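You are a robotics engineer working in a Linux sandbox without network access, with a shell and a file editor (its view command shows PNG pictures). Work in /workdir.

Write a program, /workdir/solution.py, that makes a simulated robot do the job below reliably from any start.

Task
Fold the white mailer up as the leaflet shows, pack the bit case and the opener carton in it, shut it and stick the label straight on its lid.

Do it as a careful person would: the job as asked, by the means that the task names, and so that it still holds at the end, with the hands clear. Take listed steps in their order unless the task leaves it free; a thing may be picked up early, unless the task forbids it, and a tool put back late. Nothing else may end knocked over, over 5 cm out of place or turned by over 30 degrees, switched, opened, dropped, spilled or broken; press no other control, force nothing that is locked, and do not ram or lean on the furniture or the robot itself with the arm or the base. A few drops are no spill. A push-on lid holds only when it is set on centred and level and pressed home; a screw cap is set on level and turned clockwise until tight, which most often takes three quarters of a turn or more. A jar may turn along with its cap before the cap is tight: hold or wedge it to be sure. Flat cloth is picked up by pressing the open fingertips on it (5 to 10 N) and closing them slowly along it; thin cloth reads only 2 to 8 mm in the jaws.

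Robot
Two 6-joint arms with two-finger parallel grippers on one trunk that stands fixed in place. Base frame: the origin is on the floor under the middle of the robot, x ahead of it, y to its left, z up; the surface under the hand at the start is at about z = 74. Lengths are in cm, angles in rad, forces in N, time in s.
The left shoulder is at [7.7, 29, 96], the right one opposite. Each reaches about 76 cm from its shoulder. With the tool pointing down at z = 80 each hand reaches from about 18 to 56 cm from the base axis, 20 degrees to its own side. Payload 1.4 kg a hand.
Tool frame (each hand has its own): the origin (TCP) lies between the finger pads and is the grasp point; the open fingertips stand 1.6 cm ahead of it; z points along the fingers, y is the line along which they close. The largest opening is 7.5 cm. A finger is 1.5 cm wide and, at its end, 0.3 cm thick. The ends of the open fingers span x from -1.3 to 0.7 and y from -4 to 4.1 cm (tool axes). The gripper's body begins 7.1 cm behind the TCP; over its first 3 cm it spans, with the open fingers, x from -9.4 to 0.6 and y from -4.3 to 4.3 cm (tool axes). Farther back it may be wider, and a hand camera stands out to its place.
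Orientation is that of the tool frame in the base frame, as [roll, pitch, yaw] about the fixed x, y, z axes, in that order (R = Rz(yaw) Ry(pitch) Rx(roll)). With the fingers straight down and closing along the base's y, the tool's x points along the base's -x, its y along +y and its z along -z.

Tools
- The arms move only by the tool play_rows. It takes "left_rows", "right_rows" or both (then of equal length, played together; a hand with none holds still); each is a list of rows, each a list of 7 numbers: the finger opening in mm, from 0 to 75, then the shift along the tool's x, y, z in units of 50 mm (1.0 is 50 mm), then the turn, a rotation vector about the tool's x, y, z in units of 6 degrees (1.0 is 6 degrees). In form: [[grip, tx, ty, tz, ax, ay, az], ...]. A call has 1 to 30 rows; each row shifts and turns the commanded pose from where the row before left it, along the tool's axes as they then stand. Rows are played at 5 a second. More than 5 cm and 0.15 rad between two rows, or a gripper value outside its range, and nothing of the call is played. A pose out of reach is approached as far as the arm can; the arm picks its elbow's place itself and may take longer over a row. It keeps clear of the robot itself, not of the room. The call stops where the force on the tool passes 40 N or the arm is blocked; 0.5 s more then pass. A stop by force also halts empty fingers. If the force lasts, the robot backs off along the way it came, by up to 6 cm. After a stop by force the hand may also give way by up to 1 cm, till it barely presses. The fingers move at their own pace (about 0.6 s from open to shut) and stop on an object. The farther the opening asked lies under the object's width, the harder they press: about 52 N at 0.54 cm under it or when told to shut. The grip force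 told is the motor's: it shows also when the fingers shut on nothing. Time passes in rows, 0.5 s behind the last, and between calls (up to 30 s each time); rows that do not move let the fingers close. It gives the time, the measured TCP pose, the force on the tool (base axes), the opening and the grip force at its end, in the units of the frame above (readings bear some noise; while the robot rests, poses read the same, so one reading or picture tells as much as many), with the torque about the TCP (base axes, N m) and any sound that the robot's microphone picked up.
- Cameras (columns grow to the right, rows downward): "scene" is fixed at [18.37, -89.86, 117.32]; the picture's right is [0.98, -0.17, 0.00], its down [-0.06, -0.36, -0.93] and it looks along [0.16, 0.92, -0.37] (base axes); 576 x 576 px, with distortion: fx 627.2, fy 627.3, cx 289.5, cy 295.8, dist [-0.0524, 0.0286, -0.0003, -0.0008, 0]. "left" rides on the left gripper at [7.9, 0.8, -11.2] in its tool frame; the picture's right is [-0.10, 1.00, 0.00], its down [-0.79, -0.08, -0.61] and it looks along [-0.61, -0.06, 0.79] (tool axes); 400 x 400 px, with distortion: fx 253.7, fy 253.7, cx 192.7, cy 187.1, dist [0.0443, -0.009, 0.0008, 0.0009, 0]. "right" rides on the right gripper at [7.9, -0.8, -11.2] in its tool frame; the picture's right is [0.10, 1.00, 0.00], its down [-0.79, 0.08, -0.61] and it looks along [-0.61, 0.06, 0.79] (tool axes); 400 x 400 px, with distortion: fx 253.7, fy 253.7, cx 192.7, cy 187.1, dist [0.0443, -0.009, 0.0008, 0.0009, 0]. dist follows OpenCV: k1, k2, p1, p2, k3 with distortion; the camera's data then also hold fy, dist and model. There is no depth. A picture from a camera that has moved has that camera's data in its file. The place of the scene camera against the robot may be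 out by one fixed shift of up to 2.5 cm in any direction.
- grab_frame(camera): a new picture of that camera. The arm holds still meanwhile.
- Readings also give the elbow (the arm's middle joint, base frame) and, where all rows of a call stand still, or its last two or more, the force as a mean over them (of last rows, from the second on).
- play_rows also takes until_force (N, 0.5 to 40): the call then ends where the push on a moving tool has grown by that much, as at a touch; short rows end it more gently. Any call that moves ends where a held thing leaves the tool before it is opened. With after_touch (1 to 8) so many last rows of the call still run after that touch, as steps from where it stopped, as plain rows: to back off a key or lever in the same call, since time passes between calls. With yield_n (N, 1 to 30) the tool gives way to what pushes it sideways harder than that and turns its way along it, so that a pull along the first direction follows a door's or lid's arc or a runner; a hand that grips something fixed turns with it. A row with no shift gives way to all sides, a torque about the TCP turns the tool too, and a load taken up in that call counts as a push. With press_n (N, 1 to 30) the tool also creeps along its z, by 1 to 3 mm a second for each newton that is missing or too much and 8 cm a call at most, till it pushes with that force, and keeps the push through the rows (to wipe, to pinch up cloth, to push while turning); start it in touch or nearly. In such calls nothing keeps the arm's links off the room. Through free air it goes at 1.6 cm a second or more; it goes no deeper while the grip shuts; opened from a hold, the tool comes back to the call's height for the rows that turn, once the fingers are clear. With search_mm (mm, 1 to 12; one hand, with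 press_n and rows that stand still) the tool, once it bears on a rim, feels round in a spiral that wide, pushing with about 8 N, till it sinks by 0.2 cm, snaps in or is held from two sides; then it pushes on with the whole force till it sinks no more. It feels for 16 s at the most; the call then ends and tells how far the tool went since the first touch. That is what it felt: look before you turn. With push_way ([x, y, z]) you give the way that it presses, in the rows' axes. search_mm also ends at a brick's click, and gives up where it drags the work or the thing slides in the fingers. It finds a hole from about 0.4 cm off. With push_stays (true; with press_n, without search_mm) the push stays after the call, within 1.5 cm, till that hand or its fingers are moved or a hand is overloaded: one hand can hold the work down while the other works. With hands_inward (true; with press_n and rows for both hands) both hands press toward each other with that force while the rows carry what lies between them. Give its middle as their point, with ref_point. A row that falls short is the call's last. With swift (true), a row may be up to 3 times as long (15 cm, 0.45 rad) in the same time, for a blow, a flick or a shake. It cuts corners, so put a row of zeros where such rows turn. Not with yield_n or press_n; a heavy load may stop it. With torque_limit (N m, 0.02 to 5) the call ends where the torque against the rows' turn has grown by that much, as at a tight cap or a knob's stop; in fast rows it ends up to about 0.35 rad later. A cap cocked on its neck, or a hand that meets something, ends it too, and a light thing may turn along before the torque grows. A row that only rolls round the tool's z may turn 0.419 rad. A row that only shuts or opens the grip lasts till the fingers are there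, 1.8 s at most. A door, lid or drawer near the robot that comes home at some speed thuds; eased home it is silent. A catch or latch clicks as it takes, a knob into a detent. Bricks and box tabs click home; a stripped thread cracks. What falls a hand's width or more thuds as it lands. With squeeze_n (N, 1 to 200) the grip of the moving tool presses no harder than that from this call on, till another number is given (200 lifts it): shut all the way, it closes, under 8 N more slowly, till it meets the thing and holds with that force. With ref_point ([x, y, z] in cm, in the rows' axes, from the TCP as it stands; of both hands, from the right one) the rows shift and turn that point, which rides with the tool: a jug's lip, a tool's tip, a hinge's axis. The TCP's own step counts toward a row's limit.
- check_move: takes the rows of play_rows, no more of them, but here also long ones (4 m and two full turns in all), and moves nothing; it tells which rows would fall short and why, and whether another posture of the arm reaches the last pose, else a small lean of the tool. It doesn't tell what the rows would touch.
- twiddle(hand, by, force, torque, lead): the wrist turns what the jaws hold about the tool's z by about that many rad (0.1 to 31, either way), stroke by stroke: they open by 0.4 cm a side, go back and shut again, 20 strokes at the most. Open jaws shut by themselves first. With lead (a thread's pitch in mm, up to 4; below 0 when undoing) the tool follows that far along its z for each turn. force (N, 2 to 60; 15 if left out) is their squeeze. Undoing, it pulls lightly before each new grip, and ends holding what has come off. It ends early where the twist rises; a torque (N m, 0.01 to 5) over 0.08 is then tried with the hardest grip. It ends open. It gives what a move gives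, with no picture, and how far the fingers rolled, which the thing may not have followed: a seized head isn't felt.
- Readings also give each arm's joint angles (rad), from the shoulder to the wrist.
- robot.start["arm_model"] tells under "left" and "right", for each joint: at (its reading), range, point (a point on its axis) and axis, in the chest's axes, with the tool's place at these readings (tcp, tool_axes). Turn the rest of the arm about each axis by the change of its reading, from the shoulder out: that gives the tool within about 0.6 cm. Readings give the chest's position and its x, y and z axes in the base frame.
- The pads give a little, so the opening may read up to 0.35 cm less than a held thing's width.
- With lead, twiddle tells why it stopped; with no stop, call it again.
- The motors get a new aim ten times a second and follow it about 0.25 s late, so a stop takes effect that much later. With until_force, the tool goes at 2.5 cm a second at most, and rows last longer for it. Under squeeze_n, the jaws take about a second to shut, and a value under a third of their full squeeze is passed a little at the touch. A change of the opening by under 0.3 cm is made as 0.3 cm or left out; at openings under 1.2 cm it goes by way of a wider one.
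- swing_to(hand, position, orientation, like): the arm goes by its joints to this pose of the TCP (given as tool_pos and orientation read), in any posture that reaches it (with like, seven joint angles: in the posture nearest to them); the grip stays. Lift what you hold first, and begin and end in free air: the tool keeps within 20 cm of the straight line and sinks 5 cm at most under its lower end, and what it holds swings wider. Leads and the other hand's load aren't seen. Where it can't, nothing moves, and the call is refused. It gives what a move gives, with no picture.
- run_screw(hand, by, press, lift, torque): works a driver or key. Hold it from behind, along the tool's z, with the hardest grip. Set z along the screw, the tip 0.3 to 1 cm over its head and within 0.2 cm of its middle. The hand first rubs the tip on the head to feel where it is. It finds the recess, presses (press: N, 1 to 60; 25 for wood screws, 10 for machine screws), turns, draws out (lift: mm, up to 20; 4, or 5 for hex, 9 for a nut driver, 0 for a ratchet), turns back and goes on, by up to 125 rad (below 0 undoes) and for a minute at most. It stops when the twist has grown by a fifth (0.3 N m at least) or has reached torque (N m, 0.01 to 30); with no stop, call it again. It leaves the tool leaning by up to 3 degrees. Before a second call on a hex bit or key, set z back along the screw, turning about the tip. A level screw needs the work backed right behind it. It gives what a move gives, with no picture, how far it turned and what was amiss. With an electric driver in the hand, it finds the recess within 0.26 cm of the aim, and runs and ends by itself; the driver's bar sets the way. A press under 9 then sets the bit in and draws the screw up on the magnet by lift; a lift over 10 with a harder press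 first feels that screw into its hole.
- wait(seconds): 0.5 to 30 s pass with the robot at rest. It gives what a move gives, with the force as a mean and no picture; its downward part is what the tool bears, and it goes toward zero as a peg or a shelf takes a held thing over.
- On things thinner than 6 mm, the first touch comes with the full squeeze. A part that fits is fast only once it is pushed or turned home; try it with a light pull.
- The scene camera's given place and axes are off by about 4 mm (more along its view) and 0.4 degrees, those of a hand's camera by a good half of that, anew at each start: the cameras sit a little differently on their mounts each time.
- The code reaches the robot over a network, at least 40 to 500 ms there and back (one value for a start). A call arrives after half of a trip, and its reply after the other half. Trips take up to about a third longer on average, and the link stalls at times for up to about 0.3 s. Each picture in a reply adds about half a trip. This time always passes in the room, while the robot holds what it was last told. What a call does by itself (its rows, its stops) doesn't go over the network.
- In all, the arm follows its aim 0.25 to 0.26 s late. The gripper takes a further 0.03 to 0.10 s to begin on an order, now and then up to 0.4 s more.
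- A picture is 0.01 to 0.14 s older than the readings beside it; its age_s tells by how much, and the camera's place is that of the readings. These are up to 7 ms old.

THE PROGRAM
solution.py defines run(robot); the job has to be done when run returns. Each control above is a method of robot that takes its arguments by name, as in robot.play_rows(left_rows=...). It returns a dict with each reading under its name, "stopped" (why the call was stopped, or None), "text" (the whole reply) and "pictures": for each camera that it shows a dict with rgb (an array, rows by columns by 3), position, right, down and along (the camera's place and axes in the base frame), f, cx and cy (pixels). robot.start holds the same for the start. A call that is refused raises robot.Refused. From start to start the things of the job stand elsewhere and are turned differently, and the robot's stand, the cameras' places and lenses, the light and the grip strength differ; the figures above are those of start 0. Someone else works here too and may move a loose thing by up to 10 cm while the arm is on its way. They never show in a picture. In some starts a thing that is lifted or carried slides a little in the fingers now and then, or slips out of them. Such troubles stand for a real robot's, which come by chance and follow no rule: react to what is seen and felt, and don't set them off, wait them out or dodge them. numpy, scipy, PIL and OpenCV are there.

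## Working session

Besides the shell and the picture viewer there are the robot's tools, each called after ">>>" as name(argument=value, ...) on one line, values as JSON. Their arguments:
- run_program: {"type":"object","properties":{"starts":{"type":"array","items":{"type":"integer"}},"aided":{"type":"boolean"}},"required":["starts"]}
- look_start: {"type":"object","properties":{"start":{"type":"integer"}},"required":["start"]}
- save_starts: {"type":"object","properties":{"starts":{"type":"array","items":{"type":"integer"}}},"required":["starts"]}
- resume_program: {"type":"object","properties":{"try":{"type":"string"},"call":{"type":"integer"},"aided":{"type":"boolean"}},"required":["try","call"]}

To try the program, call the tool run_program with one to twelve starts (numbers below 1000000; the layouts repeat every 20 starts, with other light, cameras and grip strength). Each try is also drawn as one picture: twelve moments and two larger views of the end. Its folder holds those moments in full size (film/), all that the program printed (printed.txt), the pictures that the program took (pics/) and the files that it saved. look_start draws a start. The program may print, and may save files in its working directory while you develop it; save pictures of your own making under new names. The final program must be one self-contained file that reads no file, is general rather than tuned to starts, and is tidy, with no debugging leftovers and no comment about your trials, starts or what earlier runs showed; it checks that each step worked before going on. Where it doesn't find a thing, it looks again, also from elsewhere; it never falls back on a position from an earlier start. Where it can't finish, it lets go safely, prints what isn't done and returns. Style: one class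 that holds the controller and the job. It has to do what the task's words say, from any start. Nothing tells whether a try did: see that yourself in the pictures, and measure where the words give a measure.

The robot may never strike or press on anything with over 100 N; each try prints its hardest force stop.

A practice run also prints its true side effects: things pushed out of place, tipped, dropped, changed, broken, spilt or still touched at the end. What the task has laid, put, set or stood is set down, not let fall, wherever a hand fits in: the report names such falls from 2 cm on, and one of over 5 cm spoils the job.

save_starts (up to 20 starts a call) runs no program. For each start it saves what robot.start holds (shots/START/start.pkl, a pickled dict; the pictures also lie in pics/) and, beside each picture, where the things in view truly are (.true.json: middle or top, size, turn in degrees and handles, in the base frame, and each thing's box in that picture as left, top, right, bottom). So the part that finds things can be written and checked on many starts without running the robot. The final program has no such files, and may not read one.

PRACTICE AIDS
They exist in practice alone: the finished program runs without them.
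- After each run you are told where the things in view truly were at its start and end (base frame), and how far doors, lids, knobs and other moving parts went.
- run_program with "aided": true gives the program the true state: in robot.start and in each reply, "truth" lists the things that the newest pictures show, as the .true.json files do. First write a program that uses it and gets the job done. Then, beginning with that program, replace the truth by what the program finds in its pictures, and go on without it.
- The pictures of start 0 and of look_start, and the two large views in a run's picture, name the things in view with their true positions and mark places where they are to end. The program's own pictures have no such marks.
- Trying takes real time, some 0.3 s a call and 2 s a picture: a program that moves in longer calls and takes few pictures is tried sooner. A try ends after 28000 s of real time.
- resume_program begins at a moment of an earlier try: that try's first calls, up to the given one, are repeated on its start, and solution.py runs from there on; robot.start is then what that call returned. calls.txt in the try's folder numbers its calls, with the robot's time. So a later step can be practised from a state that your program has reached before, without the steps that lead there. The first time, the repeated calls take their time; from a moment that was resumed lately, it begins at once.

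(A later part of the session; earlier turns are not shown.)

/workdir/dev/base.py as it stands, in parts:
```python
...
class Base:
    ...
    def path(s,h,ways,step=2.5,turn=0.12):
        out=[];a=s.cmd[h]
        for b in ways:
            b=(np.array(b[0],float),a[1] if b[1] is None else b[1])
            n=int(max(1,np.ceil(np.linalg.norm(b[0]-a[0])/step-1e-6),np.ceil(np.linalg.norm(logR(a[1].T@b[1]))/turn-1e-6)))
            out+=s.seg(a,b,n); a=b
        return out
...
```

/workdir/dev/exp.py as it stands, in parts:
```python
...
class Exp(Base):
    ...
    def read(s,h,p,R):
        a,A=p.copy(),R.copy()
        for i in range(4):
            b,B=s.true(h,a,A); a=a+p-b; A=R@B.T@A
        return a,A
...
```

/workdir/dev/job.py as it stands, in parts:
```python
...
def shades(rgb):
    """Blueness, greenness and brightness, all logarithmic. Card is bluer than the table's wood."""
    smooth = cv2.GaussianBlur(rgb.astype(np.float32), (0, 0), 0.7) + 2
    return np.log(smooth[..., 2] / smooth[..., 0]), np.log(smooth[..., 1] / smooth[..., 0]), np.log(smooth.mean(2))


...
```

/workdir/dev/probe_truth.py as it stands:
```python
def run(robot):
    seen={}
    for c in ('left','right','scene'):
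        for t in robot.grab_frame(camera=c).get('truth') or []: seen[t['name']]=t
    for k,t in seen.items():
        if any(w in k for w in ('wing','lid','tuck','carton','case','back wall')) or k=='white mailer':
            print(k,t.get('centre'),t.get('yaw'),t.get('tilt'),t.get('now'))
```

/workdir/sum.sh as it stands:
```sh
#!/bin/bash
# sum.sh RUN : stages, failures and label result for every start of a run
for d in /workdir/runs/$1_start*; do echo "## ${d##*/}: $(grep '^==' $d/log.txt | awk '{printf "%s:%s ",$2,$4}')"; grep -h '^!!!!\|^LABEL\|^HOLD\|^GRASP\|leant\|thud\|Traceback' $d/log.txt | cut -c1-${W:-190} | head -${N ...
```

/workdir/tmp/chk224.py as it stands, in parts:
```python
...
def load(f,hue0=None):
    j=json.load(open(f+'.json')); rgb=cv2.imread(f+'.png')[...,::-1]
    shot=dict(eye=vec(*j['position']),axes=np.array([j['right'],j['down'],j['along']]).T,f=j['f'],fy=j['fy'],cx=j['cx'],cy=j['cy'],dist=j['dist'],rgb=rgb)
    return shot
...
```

```bash
cd /workdir && for s in 138 147 139; do echo "## $s"; sed -n '/^== wings /,/^== shut /p' runs/138_start$s/log.txt | grep -v '^$' | sed 's/\. / /g; s/\.\]/]/g; s/-0 /0 /g; s/-0\]/0]/g; s/ e\[[^]]*\]//g' | cut -c1-215 | head -40; done
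```

```text
## 138
== wings call 382
383 [611] stand_box:1665 L[-1.1 20.9 15 ] F[2 1 0] o7.49 R[-1.2 -20.9 15.2] F[-4 -1 -2] o7.45 
386 LOOK stand_box:1667 [39.1 9.1 6.4] w0.08 263/355 off-0.1 ERR [0.1 0 -0.2] tuck+6
387 [616] crease_wings:1724 L[8 11.6 11.5] F[0 1 2] o7.49 R[8.3 -11.7 11.4] F[1 -1 2] o7.45 
388 [617] crease_wings:1726 L[7.8 9.6 11.2] F[3 1 -2] o7.49 R[8.2 -9.6 11.3] F[4 1 -3] o7.45 
389 [619] crease_wings:1727 L[7.9 9.6 11.3] F[2 3 0] o0.23 R[8 -9.2 11.9] F[-2 -1 0] o0.23 | Lwing 33 Rwing 35 box[-0.8  0.6  1.2]t1
390 [623] crease_wings:1729 L[7.4 7.9 11.9] F[-1 10 2] o0.23 R[8.1 -9.2 12 ] F[1 -1 2] o0.23 | lid -22 Lwing 118 Rwing 42 b[0.2 0.4 1.8 0.7] o[ 0.3 -0.1  3.7 -0.3] box[-0.9  0.4  3.5]t4
391 [627] crease_wings:1730 | box[-0.9  0.4  3.5]t4
392 [631] crease_wings:1731 L[8 9.3 11.8] F[3 -1 1] o0.23 R[8 -6.5 12.3] F[-6 -3 4] o0.23 | Lwing 41 Rwing 122 box[-0.7  0.2  3.5]t4
393 [635] crease_wings:1733 | box[-0.8  0.1  3.3]t4
394 [638] crease_wings:1734 L[7.8 8.7 12.1] F[4 0 -2] o0.23 R[8.1 -8.7 12.3] F[1 1 4] o0.23 | lid -18 Lwing 60 Rwing 69 b[0.4 0.3 2.4 1 ] o[ 0.6 -0.1  4.2 0 ] box[-0.9  0   4.3]t8
395 [639] crease_wings:1736 L[7.9 8.8 12.1] F[1 1 0] o3.0 R[7.7 -8.9 11.8] F[0 0 1] o3.0 | lid -24 Rwing 66 b[0.3 0.5 1.2 0.4] o[ 0.4 -0.1  3.1 -0.6] box[-0.7  0   3.8]
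396 [641] crease_wings:1737 L[2.5 14.6 15.2] F[-3 -1 -1] o3.0 R[2.7 -14.6 15.1] F[0 0 3] o3.0 
397 [644] crease_wings:1739 L[-1.1 20.9 14.9] F[-1 0 0] o7.49 R[-1 -20.9 15 ] F[-4 -1 -1] o7.45 
400 LOOK crease_wings:1740 [38.5 9 10.2] tuck60 w0.10 247/337 off-0.0 ERR [0 0 0] lid-4 Rwing-6
401 [648] swing_lid:1753 L[7.8 12.1 10.8] F[-4 -1 2] o5.51 R[7.9 -12.1 10.9] F[-7 1 1] o5.47 | box[0  0 0]
402 [650] swing_lid:1754 L[7.7 6.6 10.7] F[3 2 -1] o5.51 R[7.9 -6.8 10.7] F[-2 -1 -2] o5.47 | lid -31 Lwing 118 Rwing 115
403 [651] swing_lid:1756 L[7.5 6.2 10.7] F[1 2 0] o3.5 R[7.7 -6.3 10.7] F[8 -3 -1] o3.46 | lid -27 Lwing 131 Rwing 125
404 [652] swing_lid:1756 L[7.9 5.5 10.6] F[-2 3 1] o2.81 R[8.2 -5.7 10.6] F[-5 -3 2] o2.81 | Lwing 150 Rwing 134 box[0  0.4 1.1]
405 [654] swing_lid:1756 L[8.2 5 10.4] F[1 3 2] o2.24 R[8.6 -5.2 10.4] F[-5 -3 1] o2.2 | Lwing 161 Rwing 149
406 [655] swing_lid:1759 L[6.1 4.8 11 ] F[5 2 -4] o2.2 R[6.4 -5.1 10.8] F[4 -1 -1] o2.17 | lid -2 Rwing 151 box[-0.2  0.6  1.1]
407 [657] swing_lid:1759 L[3.7 4.7 10.5] F[-3 1 2] o1.63 R[4.1 -4.8 10.5] F[1 -1 -1] o1.48 | lid 23 tuck 55 Lwing 165 Rwing 159 box[-0.8  0.8  1.1]
408 [659] swing_lid:1759 L[1.9 4.6 9.4] F[1 1 3] o1.44 R[2.1 -4.7 9.5] F[0 -1 2] o1.48 | back 87 lid 42 Lwing 167
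409 [663] swing_lid:1760 
410 [665] swing_lid:1761 L[2.7 10.1 10.1] F[-1 -1 -2] o3.95 R[2.9 -10 10.1] F[1 1 -3] o3.99 | lid 17 Lwing 99 Rwing 94 box[-0.5  1.7  4.4]
411 [666] swing_lid:1763 L[2.7 11 15.1] F[0 -1 -2] o3.95 R[2.9 -11 15.1] F[3 1 -3] o3.99 
412 [670] swing_lid:1765 L[-1 20.9 15 ] F[-1 0 -1] o7.45 R[-0.9 -21 15 ] F[0 -1 -2] o7.49 
415 LOOK swing_lid:1766 [37.7 10.7 14.5] tuck55 w0.12 278/375 off0.4 ERR [0.1 0.1 -0.1] Lwing-4
== shut call 415
## 147
== wings call 387
388 [635] stand_box:1665 L[-0.9 21.1 14.9] F[3 0 0] o7.51 R[-1.3 -20.8 15 ] F[-3 -1 0] o7.49 
391 LOOK stand_box:1667 [39 8.9 6.4] w0.07 235/325 off-0.3 ERR [0.2 -0.2 0.3] tuck+4
392 [640] crease_wings:1724 L[8.2 11.7 11.4] F[-1 0 1] o7.51 R[8.4 -11.7 11.5] F[1 -1 1] o7.49 
393 [641] crease_wings:1726 L[8 9.6 11.3] F[4 2 -2] o7.51 R[8.2 -9.6 11.3] F[4 1 -1] o7.49 
394 [643] crease_wings:1727 L[8.1 9.5 11.5] F[3 0 0] o0.22 R[8 -9.4 11.7] F[0 0 0] o0.22 | Lwing 34 Rwing 34 b[-0.3  0.3  1.3 -0.9] o[-0.3 -0.2  3.1 -0.9] box[-0.7  0.6  0.4]
395 [647] crease_wings:1729 L[7.6 7.8 12 ] F[-1 7 -1] o0.2 R[7.9 -9.2 11.9] F[3 0 1] o0.2 | Lwing 119 Rwing 40 box[-0.7  0.4  1.5]t1
396 [651] crease_wings:1730 | box[-0.7  0.3  1.5]t1
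397 [655] crease_wings:1731 L[8 9.4 11.8] F[-2 -2 2] o0.2 R[7.8 -6.5 12.2] F[-7 -4 4] o0.22 | Lwing 42 Rwing 120 b[-0.3  0.3  1.6 -0.7] o[-0.2 -0.3  3.4 -1.7] box[-0.7  0.2  2.2]t2
398 [659] crease_wings:1733 | box[-0.7  0.2  2.2]t2
399 [662] crease_wings:1734 L[7.9 8.9 12.1] F[4 -1 -2] o0.2 R[7.9 -8.7 12.2] F[-1 0 6] o0.2 | lid -24 Lwing 62 Rwing 66 o[-0.1 -0.3  3.7 -1.7] box[-0.6  0.2  2.2]t4
400 [664] crease_wings:1736 L[7.8 8.9 12 ] F[1 0 -1] o3.01 R[7.8 -8.5 12.3] F[-1 0 0] o3.01 | lid -26 b[-0.2  0.3  1.2 -0.4] o[-0.2 -0.2  3.1 -1.4]
401 [666] crease_wings:1737 L[2.7 14.6 15.3] F[-1 0 0] o3.01 R[2.8 -14.6 15.3] F[-1 0 2] o3.01 
402 [669] crease_wings:1739 L[-1 21 15] F[-4 0 -2] o7.45 R[-0.9 -20.8 15.1] F[-3 -1 -1] o7.49 
405 LOOK crease_wings:1740 [38.6 9 8.3] w0.09 203/312 off-0.2 ERR [0.1 -0.1 0 ] tuck+6 Rwing-5
406 [673] swing_lid:1753 L[8 12.2 10.8] F[-4 -1 0] o5.45 R[8 -12.2 10.7] F[-7 1 2] o5.47 | box[-0.1  0.1 0 ]
407 [675] swing_lid:1754 L[7.9 6.8 10.5] F[3 3 0] o5.47 R[7.8 -6.8 10.7] F[-5 0 2] o5.47 | lid -32 Lwing 119 Rwing 111
408 [676] swing_lid:1756 L[7.7 6.1 10.7] F[5 4 -2] o3.47 R[7.6 -6.2 10.6] F[5 -2 0] o3.49 | lid -28 Lwing 132 Rwing 123
409 [677] swing_lid:1756 L[8 5.5 10.6] F[-3 2 2] o2.79 R[8.1 -5.7 10.4] F[-7 -4 0] o2.81 | Lwing 150 Rwing 133 box[0  0.4 1.4]
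410 [678] swing_lid:1756 L[8.5 5.1 10.3] F[-3 3 2] o2.11 R[8.5 -5.3 10.3] F[-5 -3 0] o2.21 | Lwing 162 Rwing 146
411 [680] swing_lid:1759 L[6.3 4.9 11 ] F[4 1 -1] o2.11 R[6.3 -5.1 10.8] F[6 -2 -2] o2.18 | lid -3 Rwing 149 box[-0.1  0.6  0.3]
412 [682] swing_lid:1759 L[3.9 4.7 10.6] F[1 -1 -3] o1.51 R[4 -4.9 10.5] F[5 0 -2] o1.49 | lid 22 tuck 56 Lwing 165 Rwing 155 box[-0.4  0.7 -0.4]
413 [684] swing_lid:1759 L[2.1 4.5 9.5] F[1 1 5] o1.51 R[2.1 -4.7 9.4] F[2 -2 3] o1.49 | back 88 lid 42 Lwing 167
414 [689] swing_lid:1760 
415 [691] swing_lid:1761 L[2.9 10 10.1] F[-3 -1 0] o4.01 R[2.8 -10.1 10 ] F[-2 1 0] o4.0 | lid 17 Lwing 99 Rwing 91 b[-0.5  0.3  1.2  0 ] box[-0.4  1.8  2.5]
416 [692] swing_lid:1763 L[2.8 11 15 ] F[0 -1 -2] o4.01 R[2.8 -11.1 15 ] F[-1 0 -1] o4.0 
417 [696] swing_lid:1765 L[-0.8 21 15.1] F[-1 -1 -2] o7.51 R[-0.9 -21 15.1] F[-5 -1 -1] o7.49 
420 LOOK swing_lid:1766 [38 10.9 10.9] tuck57 Lwing99 w0.10 214/313 off0.0 ERR [0 0.1 0 ] Rwing+4
== shut call 420
## 139
== wings call 379
380 [705] stand_box:1665 L[-1 21 15] F[4 1 1] o7.49 R[-1.2 -20.9 15.1] F[-4 -1 0] o7.46 
383 LOOK stand_box:1667 [39 9.2 7 ] w0.09 293/382 off-0.3 ERR [0 -0.1 0.5] tuck+6
384 [710] crease_wings:1724 L[8 11.8 11.6] F[2 1 0] o7.49 R[8.2 -11.7 11.5] F[1 -1 1] o7.46 
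385 [712] crease_wings:1726 L[7.8 9.7 11.5] F[4 0 -2] o7.49 R[7.9 -9.6 11.3] F[4 0 -2] o7.46 
386 [714] crease_wings:1727 L[7.7 9.6 11.7] F[-1 2 0] o0.21 R[8.1 -9.7 11.4] F[0 0 0] o0.21 | Lwing 34 Rwing 35 b[-0.4 -0.1  1.2 -1.3] o[-0.2 -0.5  3.1 -2.3] box[0  -0.2 -0.1]
387 [719] crease_wings:1729 L[7.6 6.8 12.1] F[-5 2 2] o0.21 R[7.9 -9.5 11.6] F[4 1 -2] o0.21 | Lwing 120 Rwing 38 box[ 0.2  0.1 -1.6]
388 [723] crease_wings:1730 | box[ 0.2  0.1 -1.6]t1
389 [727] crease_wings:1731 L[7.8 9.5 11.9] F[-2 0 3] o0.21 R[7.8 -7.3 12 ] F[-4 -6 -2] o0.21 | Lwing 46 Rwing 118 b[-0.4 -1.3  1.4 -1.9] o[ 0   2   3.2 -1.9] box[ 0.3 0  -1.5]t1
390 [731] crease_wings:1733 | box[ 0.3 0  -1.5]t1
391 [734] crease_wings:1734 L[7.5 8.7 12.2] F[-2 3 2] o0.21 R[7.7 -9.1 11.9] F[3 3 -2] o0.21 | lid -25 Lwing 65 Rwing 64 box[ 0.4 0  -1.2]t1
392 [736] crease_wings:1736 L[7.5 8.8 12.1] F[2 0 -1] o3.02 R[7.5 -9 11.7] F[2 1 0] o3.02 
393 [738] crease_wings:1737 L[2.3 14.6 15.1] F[-4 0 0] o3.02 R[2.3 -14.6 15 ] F[-3 -1 1] o3.02 
394 [741] crease_wings:1739 L[-0.9 20.9 14.9] F[0 1 0] o7.46 R[-1 -20.9 15.1] F[-4 -1 -1] o7.49 
397 LOOK crease_wings:1740 [39.4 9 6.6] tuck70 w0.10 255/351 off1.9 ERR [0 -0.1 0.1] tuck+10
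398 [746] swing_lid:1753 L[7.7 12.2 10.8] F[-3 -2 1] o5.46 R[7.9 -12.1 10.8] F[3 0 -2] o5.49 | box[ 0.1  0.1 -0.1]
399 [748] swing_lid:1754 L[7.8 6.7 10.6] F[1 2 0] o5.46 R[7.8 -6.7 10.8] F[-5 -2 1] o5.49 | lid -32 Lwing 115 Rwing 114
400 [750] swing_lid:1756 L[7.6 6.3 10.6] F[5 4 -2] o3.48 R[7.7 -6.3 10.8] F[7 -3 -2] o3.51 | lid -29 Lwing 128 Rwing 124
401 [751] swing_lid:1756 L[7.9 5.6 10.6] F[-4 3 2] o2.78 R[8 -5.6 10.5] F[-5 -3 1] o2.81 | lid -27 Lwing 145 Rwing 140
402 [753] swing_lid:1756 L[8.1 5 10.4] F[-5 0 1] o2.21 R[8.3 -5 10.3] F[-3 -3 0] o2.13 | Lwing 159 Rwing 156 b[-0.7 -1.3  1.2 -1.7] box[0   0.3  0.7]
403 [754] swing_lid:1759 L[6 4.9 11.1] F[3 1 -2] o2.13 R[6.2 -5 10.9] F[5 -1 -2] o2.13 | lid -2 box[-0.2  0.4  1 ]
404 [756] swing_lid:1759 L[3.8 4.7 10.7] F[-1 -1 0] o1.46 R[4 -4.8 10.5] F[5 0 -3] o1.46 | lid 22 Lwing 164 Rwing 161 box[-0.4  0.4  0.7]
405 [758] swing_lid:1759 L[2 4.5 9.6] F[1 2 4] o1.46 R[2.2 -4.7 9.4] F[0 -2 2] o1.48 | lid 42
406 [763] swing_lid:1760 
407 [765] swing_lid:1761 L[2.8 10 10.2] F[-3 -2 1] o3.95 R[3 -10.1 10 ] F[0 1 -3] o3.95 | lid 18 Lwing 97 Rwing 95 box[-0.3  0.7  1.7]
408 [767] swing_lid:1763 L[2.8 11.1 15.1] F[1 0 -2] o3.95 R[3 -11 15] F[-1 1 -2] o3.95 
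409 [770] swing_lid:1765 L[-0.9 20.9 15.1] F[4 1 -1] o7.46 R[-0.9 -21 15.1] F[3 -1 -1] o7.46 
412 LOOK swing_lid:1766 [39.1 9.5 8.5] tuck60 Rwing98 w0.11 267/354 off2.1 ERR [0 -0.1 0.2] back+4
!!!! FAIL fold the wings the opener carton has slid under a wing ['fold_wings:1780']
414 [774] back_out:1063 L[0 20.4 15 ] F[0 0 0] o7.46 | box[0   0.1 -0.2]
415 [775] back_out:1063 R[-1.4 -21.4 15.1] F[2 0 -2] o7.46 
416 [777] review:1966 L[-1 21 15] F[3 0 1] o7.46 R[-1.1 -21 15.1] F[-4 -1 0] o7.46 
419 LOOK review:1967 [39.2 9.6 8.5] w0.10 272/363 off2.1 ERR [0.1 0 0.2] back+4 Rwing+5
420 [782] swing_lid:1753 L[3.6 11.7 10.8] F[-3 -2 2] o5.46 R[3.7 -11.8 10.8] F[-3 -1 2] o5.46 | back 88
421 [784] swing_lid:1754 L[4 6.4 11 ] F[-1 3 2] o5.46 R[3.7 -6.4 10.9] F[-3 -3 3] o5.46 | Lwing 121 Rwing 121
422 [786] swing_lid:1756 L[3.3 5.8 10.6] F[2 2 -1] o3.15 R[3.2 -5.9 10.6] F[3 -1 0] o3.17 | Lwing 130 Rwing 130
423 [787] swing_lid:1756 L[3.7 5.2 10.8] F[2 3 0] o2.37 R[3.5 -5.2 10.8] F[-4 -2 0] o2.42 | Lwing 146 Rwing 146
424 [788] swing_lid:1756 L[4 4.8 10.9] F[-2 3 1] o1.66 R[3.8 -4.8 10.8] F[-3 -4 2] o1.74 | Lwing 158 Rwing 158 box[ 0.2 0  -0.9]
425 [790] swing_lid:1759 L[5.7 4.9 11.2] F[-4 0 0] o2.08 R[5.5 -4.8 11.2] F[-4 -1 1] o2.05 | lid 7 Rwing 160 box[ 1  0  -0.9]
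426 [792] swing_lid:1759 L[7.4 4.9 11.2] F[-4 -1 2] o2.08 R[7.2 -4.8 11.2] F[-6 -1 1] o2.08 | lid -8 tuck 57 Lwing 163 Rwing 162 box[ 1.3  0  -0.9]
```

```bash
cd /workdir && python3 - <<'E'
import glob,re,collections
n=0; ev=[]
for f in sorted(glob.glob('runs/*_start*/log.txt'),key=lambda f:int(f.split('/')[1].split('_')[0])):
    t=open(f).read()
    if '== wings' not in t or ' b[' not in t: continue
    n+=1; last={}; stage=''
    for l in t.split('\n'):
        if l.startswith('== '): stage=l.split()[1]
        cur={k:[float(x) for x in v.split()] for k,v in re.findall(r' ([bo])\[([^]]*)\]',l)}
        if stage in('wings','shut') and 'centre_carton' not in l:
            d={k:round(cur[k][1]-last[k][1],1) for k in cur if k in last}
            if d and max(map(abs,d.values()))>0.7: ev.append((f.split('/')[1],l.split()[2],d,re.findall(r'box\[[^]]*\]t?\d*',l)))
        last.update(cur)
print(n)
for e in ev: print(*e)
E
sed -n '390,408p' runs/141_start232/calls.txt
```

```text
67
121_start13 hold_by_side:1550 {'b': 1.3, 'o': -2.8} ['box[ 0.2  0.1 -0.4]']
121_start13 set_down:1209 {'o': 1.7} ['box[ 0.2 -0.1  1.5]t1']
123_start22 lower_lid:1697 {'b': 0.3, 'o': 0.8} ['box[-0.1 -0.1 -0.1]']
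123_start21 swing_lid:1670 {'o': 2.1} ['box[ 0.4 -0.   1.3]']
123_start21 back_out:1011 {'b': -1.5, 'o': -0.6} ['box[ 0.1 -0.3  0. ]']
123_start21 set_down:1209 {'o': -0.8} ['box[ 0.2 -0.1 -1.1]']
124_start46 set_down:1224 {'o': -0.9} []
124_start34 shut:1750 {'o': 0.8} []
124_start40 lower_lid:1726 {'o': -1.0} []
124_start33 swing_lid:1697 {'o': 0.8} ['box[0.1 0.1 0.8]']
124_start33 hold_by_side:1580 {'b': -0.8, 'o': -0.6} ['box[-0.  -0.   0.9]t8']
126_start77 swing_lid:1703 {'b': -1.3, 'o': 2.1} ['box[-0.  -0.5 -1.1]']
126_start77 set_down:1225 {'o': -1.4} ['box[ 0.4  0.1 -1.5]']
126_start43 lower_lid:1732 {'o': 1.2} ['box[-0.  -0.2 -0.3]']
128_start81 lower_lid:1755 {'b': -0.3, 'o': -1.0} ['box[-0.  0.  0.]']
128_start87 lower_lid:1755 {'b': 0.0, 'o': -1.2} ['box[ 0.  -0.1  0.1]']
128_start53 lower_lid:1755 {'b': -0.2, 'o': -0.9} []
128_start86 crease_wings:1697 {'b': 0.9, 'o': -2.1} ['box[-0.5  0.5  1.3]t1']
130_start109 lower_lid:1757 {'o': -0.8} ['box[-0.2  0.1  0.3]']
138_start139 crease_wings:1731 {'b': -1.2, 'o': 2.5} ['box[ 0.3 -0.  -1.5]t1']
139_start139 crease_wings:1731 {'b': -1.0, 'o': 2.3} ['box[ 0.3  0.1 -1.2]']
390 582.0 s grab_frame
391 582.1 s grab_frame
392 582.3 s grab_frame
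393 584.9 s play_rows
394 586.9 s play_rows
395 587.9 s play_rows
396 588.9 s play_rows
397 590.4 s play_rows
398 592.0 s play_rows
399 594.7 s play_rows
400 596.3 s play_rows
401 600.9 s wait
402 603.2 s play_rows
403 604.6 s play_rows
404 607.6 s play_rows
405 607.6 s grab_frame
406 607.8 s grab_frame
407 607.9 s grab_frame
408 609.3 s play_rows
```

```bash
cd /workdir && cp dev/probe_truth.py solution.py
```

```text
(no output)
```

>>> resume_program(try="141_start232", call=526, aided=true)

```text
start 232: the program ran to its end; ended at 803 s after 3 calls; force stops 0; side effects: swap box lid is still touched; picture: runs/146_start232/film.png
truly, at the start (base frame, cm): white mailer middle [38.8, 7.4, 74.1], turned -66.0 degrees; bit case middle [44.0, 38.1, 74.9], turned -105.0 degrees; white mailer inside top [39.2, 7.6, 74.3], turned -66.0 degrees; opener carton middle [55.4, 41.9, 74.9], turned 43.0 degrees; label middle [48.9, -24.9, 81.5], turned -109.0 degrees; white mailer front wall middle [31.1, 3.9, 74.1], turned to 0.0 degrees (shut 90.0, open 0.0); white mailer right front ear middle [35.9, -6.4, 74.1], turned to -0.0 degrees (shut 90.0, open 0.0); white mailer right outer wall middle [44.0, -4.0, 74.1], turned to -0.0 degrees (shut 90.0, open 0.0); white mailer left wall top middle [32.3, 22.0, 74.1], turned to 0.0 degrees (shut 90.0, open 0.0); white mailer left inner wall middle [30.9, 25.1, 74.1], turned to 0.0 degrees (shut 90.0, open 0.0); white mailer left outer wall middle [33.7, 18.8, 74.1], turned to -0.0 degrees (shut 90.0, open 0.0); white mailer left front ear middle [26.5, 14.3, 74.1], turned to -0.0 degrees (shut 90.0, open 0.0); white mailer right wall top middle [45.4, -7.2, 74.1], turned to 0.0 degrees (shut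 90.0, open 0.0); white mailer left back ear middle [41.8, 21.2, 74.1], turned to 0.0 degrees (shut 90.0, open 0.0); white mailer right inner wall middle [46.8, -10.3, 74.1], turned to 0.0 degrees (shut 90.0, open 0.0); white mailer left lid wing middle [50.0, 24.0, 74.1], turned to 0.0 degrees (shut 90.0, open 0.0)
truly, at the end (base frame, cm): white mailer middle [40.3, 10.3, 74.1], turned -81.0 degrees; label middle [48.9, -24.9, 81.5], turned -109.0 degrees; white mailer lid middle [40.3, 10.3, 80.4], turned to 89.0 degrees (shut 90.0, open 0.0); white mailer left lid wing middle [39.2, 17.0, 78.6], turned to 129.7 degrees (shut 90.0, open 0.0); white mailer tuck flap middle [35.2, 9.5, 77.6], turned to 90.6 degrees (shut 90.0, open 0.0); white mailer left wall top middle [38.9, 19.2, 80.5], turned to 77.1 degrees (shut 90.0, open 0.0); white mailer front wall middle [34.9, 9.5, 77.3], turned to 89.1 degrees (shut 90.0, open 0.0); white mailer left inner wall middle [38.9, 18.9, 77.5], turned to 102.1 degrees (shut 90.0, open 0.0); white mailer left outer wall middle [38.8, 19.5, 77.3], turned to 89.7 degrees (shut 90.0, open 0.0); white mailer back wall middle [45.5, 11.1, 77.3], turned to 91.2 degrees (shut 90.0, open 0.0); white mailer right lid wing middle [41.5, 2.1, 78.1], turned to 87.8 degrees (shut 90.0, open 0.0); white mailer right wall top middle [41.6, 1.4, 80.5], turned to 80.4 degrees (shut 90.0, open 0.0); white mailer right inner wall middle [41.6, 1.7, 77.5], turned to 100.0 degrees (shut 90.0, open 0.0); white mailer right outer wall middle [41.7, 1.1, 77.3], turned to 89.7 degrees (shut 90.0, open 0.0); label feeder middle [53.0, -26.3, 77.7], turned -109.0 degrees; white mailer leaflet middle [80.9, 14.5, 87.3], turned -93.0 degrees
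truly, parts that move: white mailer front wall turns from 90 (shut) to 0 (open) degrees: 0 at the start, 0 to 89.2 on the way, 89.1 at the end; white mailer right front ear turns from 90 (shut) to 0 (open) degrees: -0 at the start, -0 to -0 on the way, -0 at the end; white mailer right outer wall turns from 90 (shut) to 0 (open) degrees: -0 at the start, -0 to 89.7 on the way, 89.7 at the end; white mailer left wall top turns from 90 (shut) to 0 (open) degrees: 0 at the start, 0 to 77.1 on the way, 77.1 at the end; white mailer left inner wall turns from 90 (shut) to 0 (open) degrees: 0 at the start, 0 to 102.1 on the way, 102.1 at the end; white mailer left outer wall turns from 90 (shut) to 0 (open) degrees: -0 at the start, -0 to 89.7 on the way, 89.7 at the end; white mailer left front ear turns from 90 (shut) to 0 (open) degrees: -0 at the start, -0 to -0 on the way, -0 at the end; white mailer right wall top turns from 90 (shut) to 0 (open) degrees: 0 at the start, 0 to 80.4 on the way, 80.4 at the end
white mailer [40.3, 10.3, 74.1] -81.0 0 None
opener carton [40.8, 8.6, 77.1] -81.0 0 None
white mailer lid [40.3, 10.3, 80.4] None None 89.0
white mailer left lid wing [39.2, 17.0, 78.6] None None 129.7
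white mailer tuck flap [35.2, 9.5, 77.6] None None 90.6
white mailer back wall [45.5, 11.1, 77.3] None None 91.2
white mailer right lid wing [41.5, 2.1, 78.1] None None 87.8
```

```bash
cd /workdir && cp dev/final_140.py solution.py && sed -n '515,532p' runs/141_start232/calls.txt
```

```text
515 785.0 s grab_frame
516 785.2 s grab_frame
517 785.3 s grab_frame
518 786.5 s play_rows
519 787.3 s play_rows
520 788.6 s play_rows
521 788.7 s grab_frame
522 788.8 s grab_frame
523 789.0 s grab_frame
524 792.4 s play_rows
525 795.6 s play_rows
526 802.2 s wait
527 805.4 s play_rows
528 807.7 s play_rows
529 807.7 s grab_frame
530 807.9 s grab_frame
531 808.0 s grab_frame
532 811.4 s play_rows
```

```bash
cd /workdir && python3 - <<'E'
import cv2, numpy as np, sys, json
sys.path.insert(0,'dev'); from job import *
P='runs/141_start232/pics/'
def tile(n):
    im=cv2.imread(P+n+'.png'); h,g,l=shades(im[...,::-1]); print(n,json.load(open(P+n+'.json'))['position'])
    ys,xs=np.nonzero((g<-0.6)&(l>3.5)); cy,cx=int(ys.mean()),int(xs.mean())
    a=im[cy-40:cy+40,cx-40:cx+40]; m=cv2.applyColorMap(np.clip((g+0.3)*255/0.9,0,255).astype(np.uint8),cv2.COLORMAP_JET)[cy-40:cy+40,cx-40:cx+40]
    t=cv2.resize(np.vstack([np.clip(a*1.6,0,255).astype(np.uint8),m]),None,fx=3.6,fy=3.6,interpolation=cv2.INTER_NEAREST); cv2.putText(t,n,(4,16),0,0.55,(0,255,255),2); return t
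cv2.imwrite('tmp/z232.png',np.hstack([tile(n) for n in ['426_right','441_right','462_right','474_right','489_right']]))
E
```

```text
426_right [39.25, -24.66, 97.25]
441_right [40.3, -24.62, 97.3]
462_right [38.85, -23.94, 97.35]
474_right [39.53, -24.0, 97.35]
489_right [39.76, -23.99, 97.2]
```

View /workdir/tmp/z232.png

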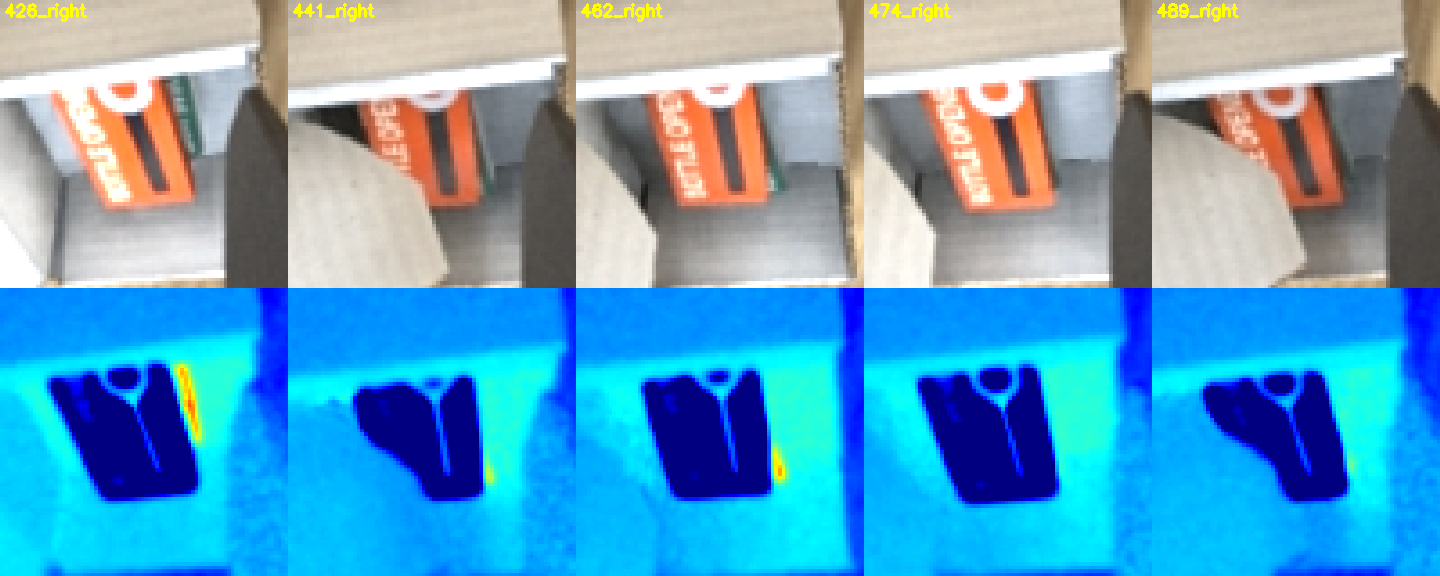

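```bash
cd /workdir && sed -n 1010,1076p solution.py; sed -n '/    def steps/,/    def let_go/p' solution.py; sed -n 236,258p solution.py; grep -n "carton_offset\|ORANGE" src/*.py; ./sum.sh 138 | grep '^##' | cut -c1-220 | head -5
```

```text
    def go(self, hand, *ways, **options):
        self.move({hand: ways}, **options)

    def both(self, route, **options):
        self.move({hand: route(hand) for hand in HANDS}, **options)

    def swing(self, hand, way, frame=None):
        """Ways from the hand's aim to the given way that are straight in joint space and do not dip."""
        frame = self.box if frame is None else frame
        ends = self.aims[hand], way_to_base(frame, way)
        q = [inverse(hand, end[0] - end[1] @ TIP, end[1])[0] for end in ends]
        ways = []
        for part in (0.25, 0.5, 0.75):
            tcp, axes = forward(hand, q[0] + part * (q[1] - q[0]))[:2]
            tip = tcp + axes @ TIP
            tip[2] = max(tip[2], min(ends[0][0][2], ends[1][0][2]))
            ways.append((to_frame(frame, tip), rot_z(-frame[2]) @ axes))
        return ways + [way]

    def fly(self, hand, *ways, frame=None, **options):
        """A free move to the first way by the joints, and on through the others."""
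        self.go(hand, *self.swing(hand, ways[0], frame), *ways[1:], frame=frame, **{'step': 4, 'free': True, **options})

    def set_grip(self, grip, *hands, **options):
        self.grips.update(dict.fromkeys(hands, float(np.clip(grip, 0, 75))))
        self.play([{hand: self.commanded[hand] for hand in hands}], **options)

    def holds(self, hand, least=0.12, most=0.45):
        return self.grips[hand] == 0 and least <= self.opening(hand) <= most

    def pinch(self, hand, what, least=0.12, most=0.45, **options):
        self.set_grip(0, hand, **options)
        self.expect(self.holds(hand, least, most), f'the {hand} hand missed {what}')

    def press(self, hand, ways, force, **options):
        """Come down on the last of the ways, feel the height there and bear on it."""
        *approach, way = ways
        self.go(hand, *approach, shifted(way, z=1.5), free=True, **options)
        self.go(hand, shifted(way, z=-0.4), step=0.7)
        felt = shifted(way, z=self.tip(hand)[0][2] - way[0][2])
        self.go(hand, pushing(felt, force))
        missing = force - self.reading[f'{hand}_contact_force'][2]
        if missing > 6:
            self.go(hand, pushing(felt, force + min(missing, 12) - 3))

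    def back_out(self, hand):
        """Open a pinch, draw the fingers back in their own plane and raise them over the walls."""
        point, axes = self.tip(hand)

        def way_out(turn):
            back = point - 7 * axes @ rot_y(turn)[:, 2]
            return [(np.maximum(back, (-np.inf, -np.inf, z)), axes) for z in (point[2], 15)]

        self.go(hand, (point, axes))
        if 0.1 < self.opening(hand) < 5:
            self.set_grip(10 * self.opening(hand) + 25, hand, squeeze_n=200)
        if point[2] < 15 or abs(point[1]) < 15:
            routes = map(way_out, (0, 25, -25, 50, -50))
            self.go(hand, *max(routes, key=lambda ways: min(self.slack(hand, ways, self.box), 0.02)), free=True)

    def wait(self, seconds):
        self.reading = self.robot.wait(seconds=seconds)

    # ------------------------------------------------------------ seeing

    def develop(self, camera, picture):
        """The shot for a picture taken at the present readings."""
    def steps(self):
        """Each step's name, its method, and the angles at which a failed attempt may leave its folds."""
        return [
            ('find the mailer', self.prepare, None),
            ('make room', self.clear_table, None),
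            ('square the mailer', self.square_blank, None),
            ('fold the back wall', self.fold_back_wall,
             {'back': range(0, 110, 12), 'lid': range(-30, 31, 15), **WING_DOUBTS}),
            ('fold the front wall', self.fold_front_wall, {'front': range(0, 110, 12)}),
            ('fold the left side', lambda: self.fold_side(LEFT), side_doubts(LEFT)),
            ('fold the right side', lambda: self.fold_side(RIGHT), side_doubts(RIGHT)),
            ('crease the tuck flap', self.crease_tuck, {'tuck': range(0, 70, 15)}),
            ('pack the bit case', lambda: self.pack('bit case'), {}),
            ('pack the opener carton', lambda: self.pack('opener carton'), {}),
            ('fold the wings', self.fold_wings, WINGS_DOUBTS),
            ('shut the lid', self.shut, LID_DOUBTS),
            ('peel the label', self.peel_label, {}),
            ('lay the label on the lid', self.lay_label, None),
            ('rub the label down', self.rub_label, None)]

    def let_go(self):
def tool(yaw=0, pitch=0, roll=0):
    """Fingers down, then rolled towards +y, pitched towards +x and turned about the vertical."""
    return rot_z(yaw) @ rot_y(-pitch) @ rot_x(roll) @ DOWN


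def sided(hand, point, yaw=0, pitch=0, roll=0):
    """A way that is given for the left hand, mirrored if it is for the right."""
    side = SIDE[hand]
    return vec(*point) * (1, side, 1), tool(side * yaw, pitch, side * roll)


def shifted(way, x=0, y=0, z=0):
    return (way[0] + vec(x, y, z), *way[1:])


def pushing(way, force):
    return way[0], way[1], -force * EZ


def by_finger(way, finger, grip):
    """The way that puts the inner face of one finger (+1 or -1 along the tool's y) at this way's point."""
    return (way[0] - way[1][:, 1] * finger * grip / 20, *way[1:])

src/2_vision.py:6:ORANGE = -0.27
src/2_vision.py:132:        mask = (shot['green'] > 0.3 if name == 'bit case' else shot['green'] < ORANGE) & (shot['light'] > -1.8)
src/2_vision.py:139:def carton_offset(shots, box):
src/2_vision.py:144:    seen = ys[np.any([(sample(shot['green'], project(shot, points)) < ORANGE).sum(0) > 8 for shot in shots], 0)]
src/3_control.py:43:        self.clicks = self.carton_offset = 0
src/3_control.py:287:                self.carton_offset = carton_offset(shots, self.box)
src/4_steps.py:491:            return vec(-share * self.carton_offset, 0, LEVELS[name] + z), axes
src/4_steps.py:567:        if abs(self.carton_offset) > 0.8:
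src/4_steps.py:571:        self.expect(abs(self.carton_offset) < 1.1, 'the opener carton has slid under a wing')
## 138_start132: prepare:0 clear:19 square:27 back:72 front:124 left:159 right:220 tuck:289 case:309 carton:337 wings:359 shut:392 peel:410 label:419 rub:437 end:457 
## 138_start133: prepare:0 clear:19 square:57 back:102 front:159 left:194 right:259 tuck:320 case:340 carton:367 wings:388 shut:421 peel:439 label:448 rub:466 end:486 
## 138_start134: prepare:0 clear:19 square:43 back:109 front:162 left:197 right:262 tuck:326 case:346 carton:373 wings:394 shut:427 peel:445 label:454 rub:472 end:492 
## 138_start135: prepare:0 clear:19 square:41 back:86 front:148 left:183 right:256 tuck:320 case:340 carton:367 wings:388 shut:421 peel:439 label:448 rub:466 end:486 
## 138_start136: prepare:0 clear:19 square:55 back:116 front:178 left:213 right:277 tuck:337 case:357 carton:384 wings:405 shut:438 peel:456 label:465 rub:483 end:503 
```

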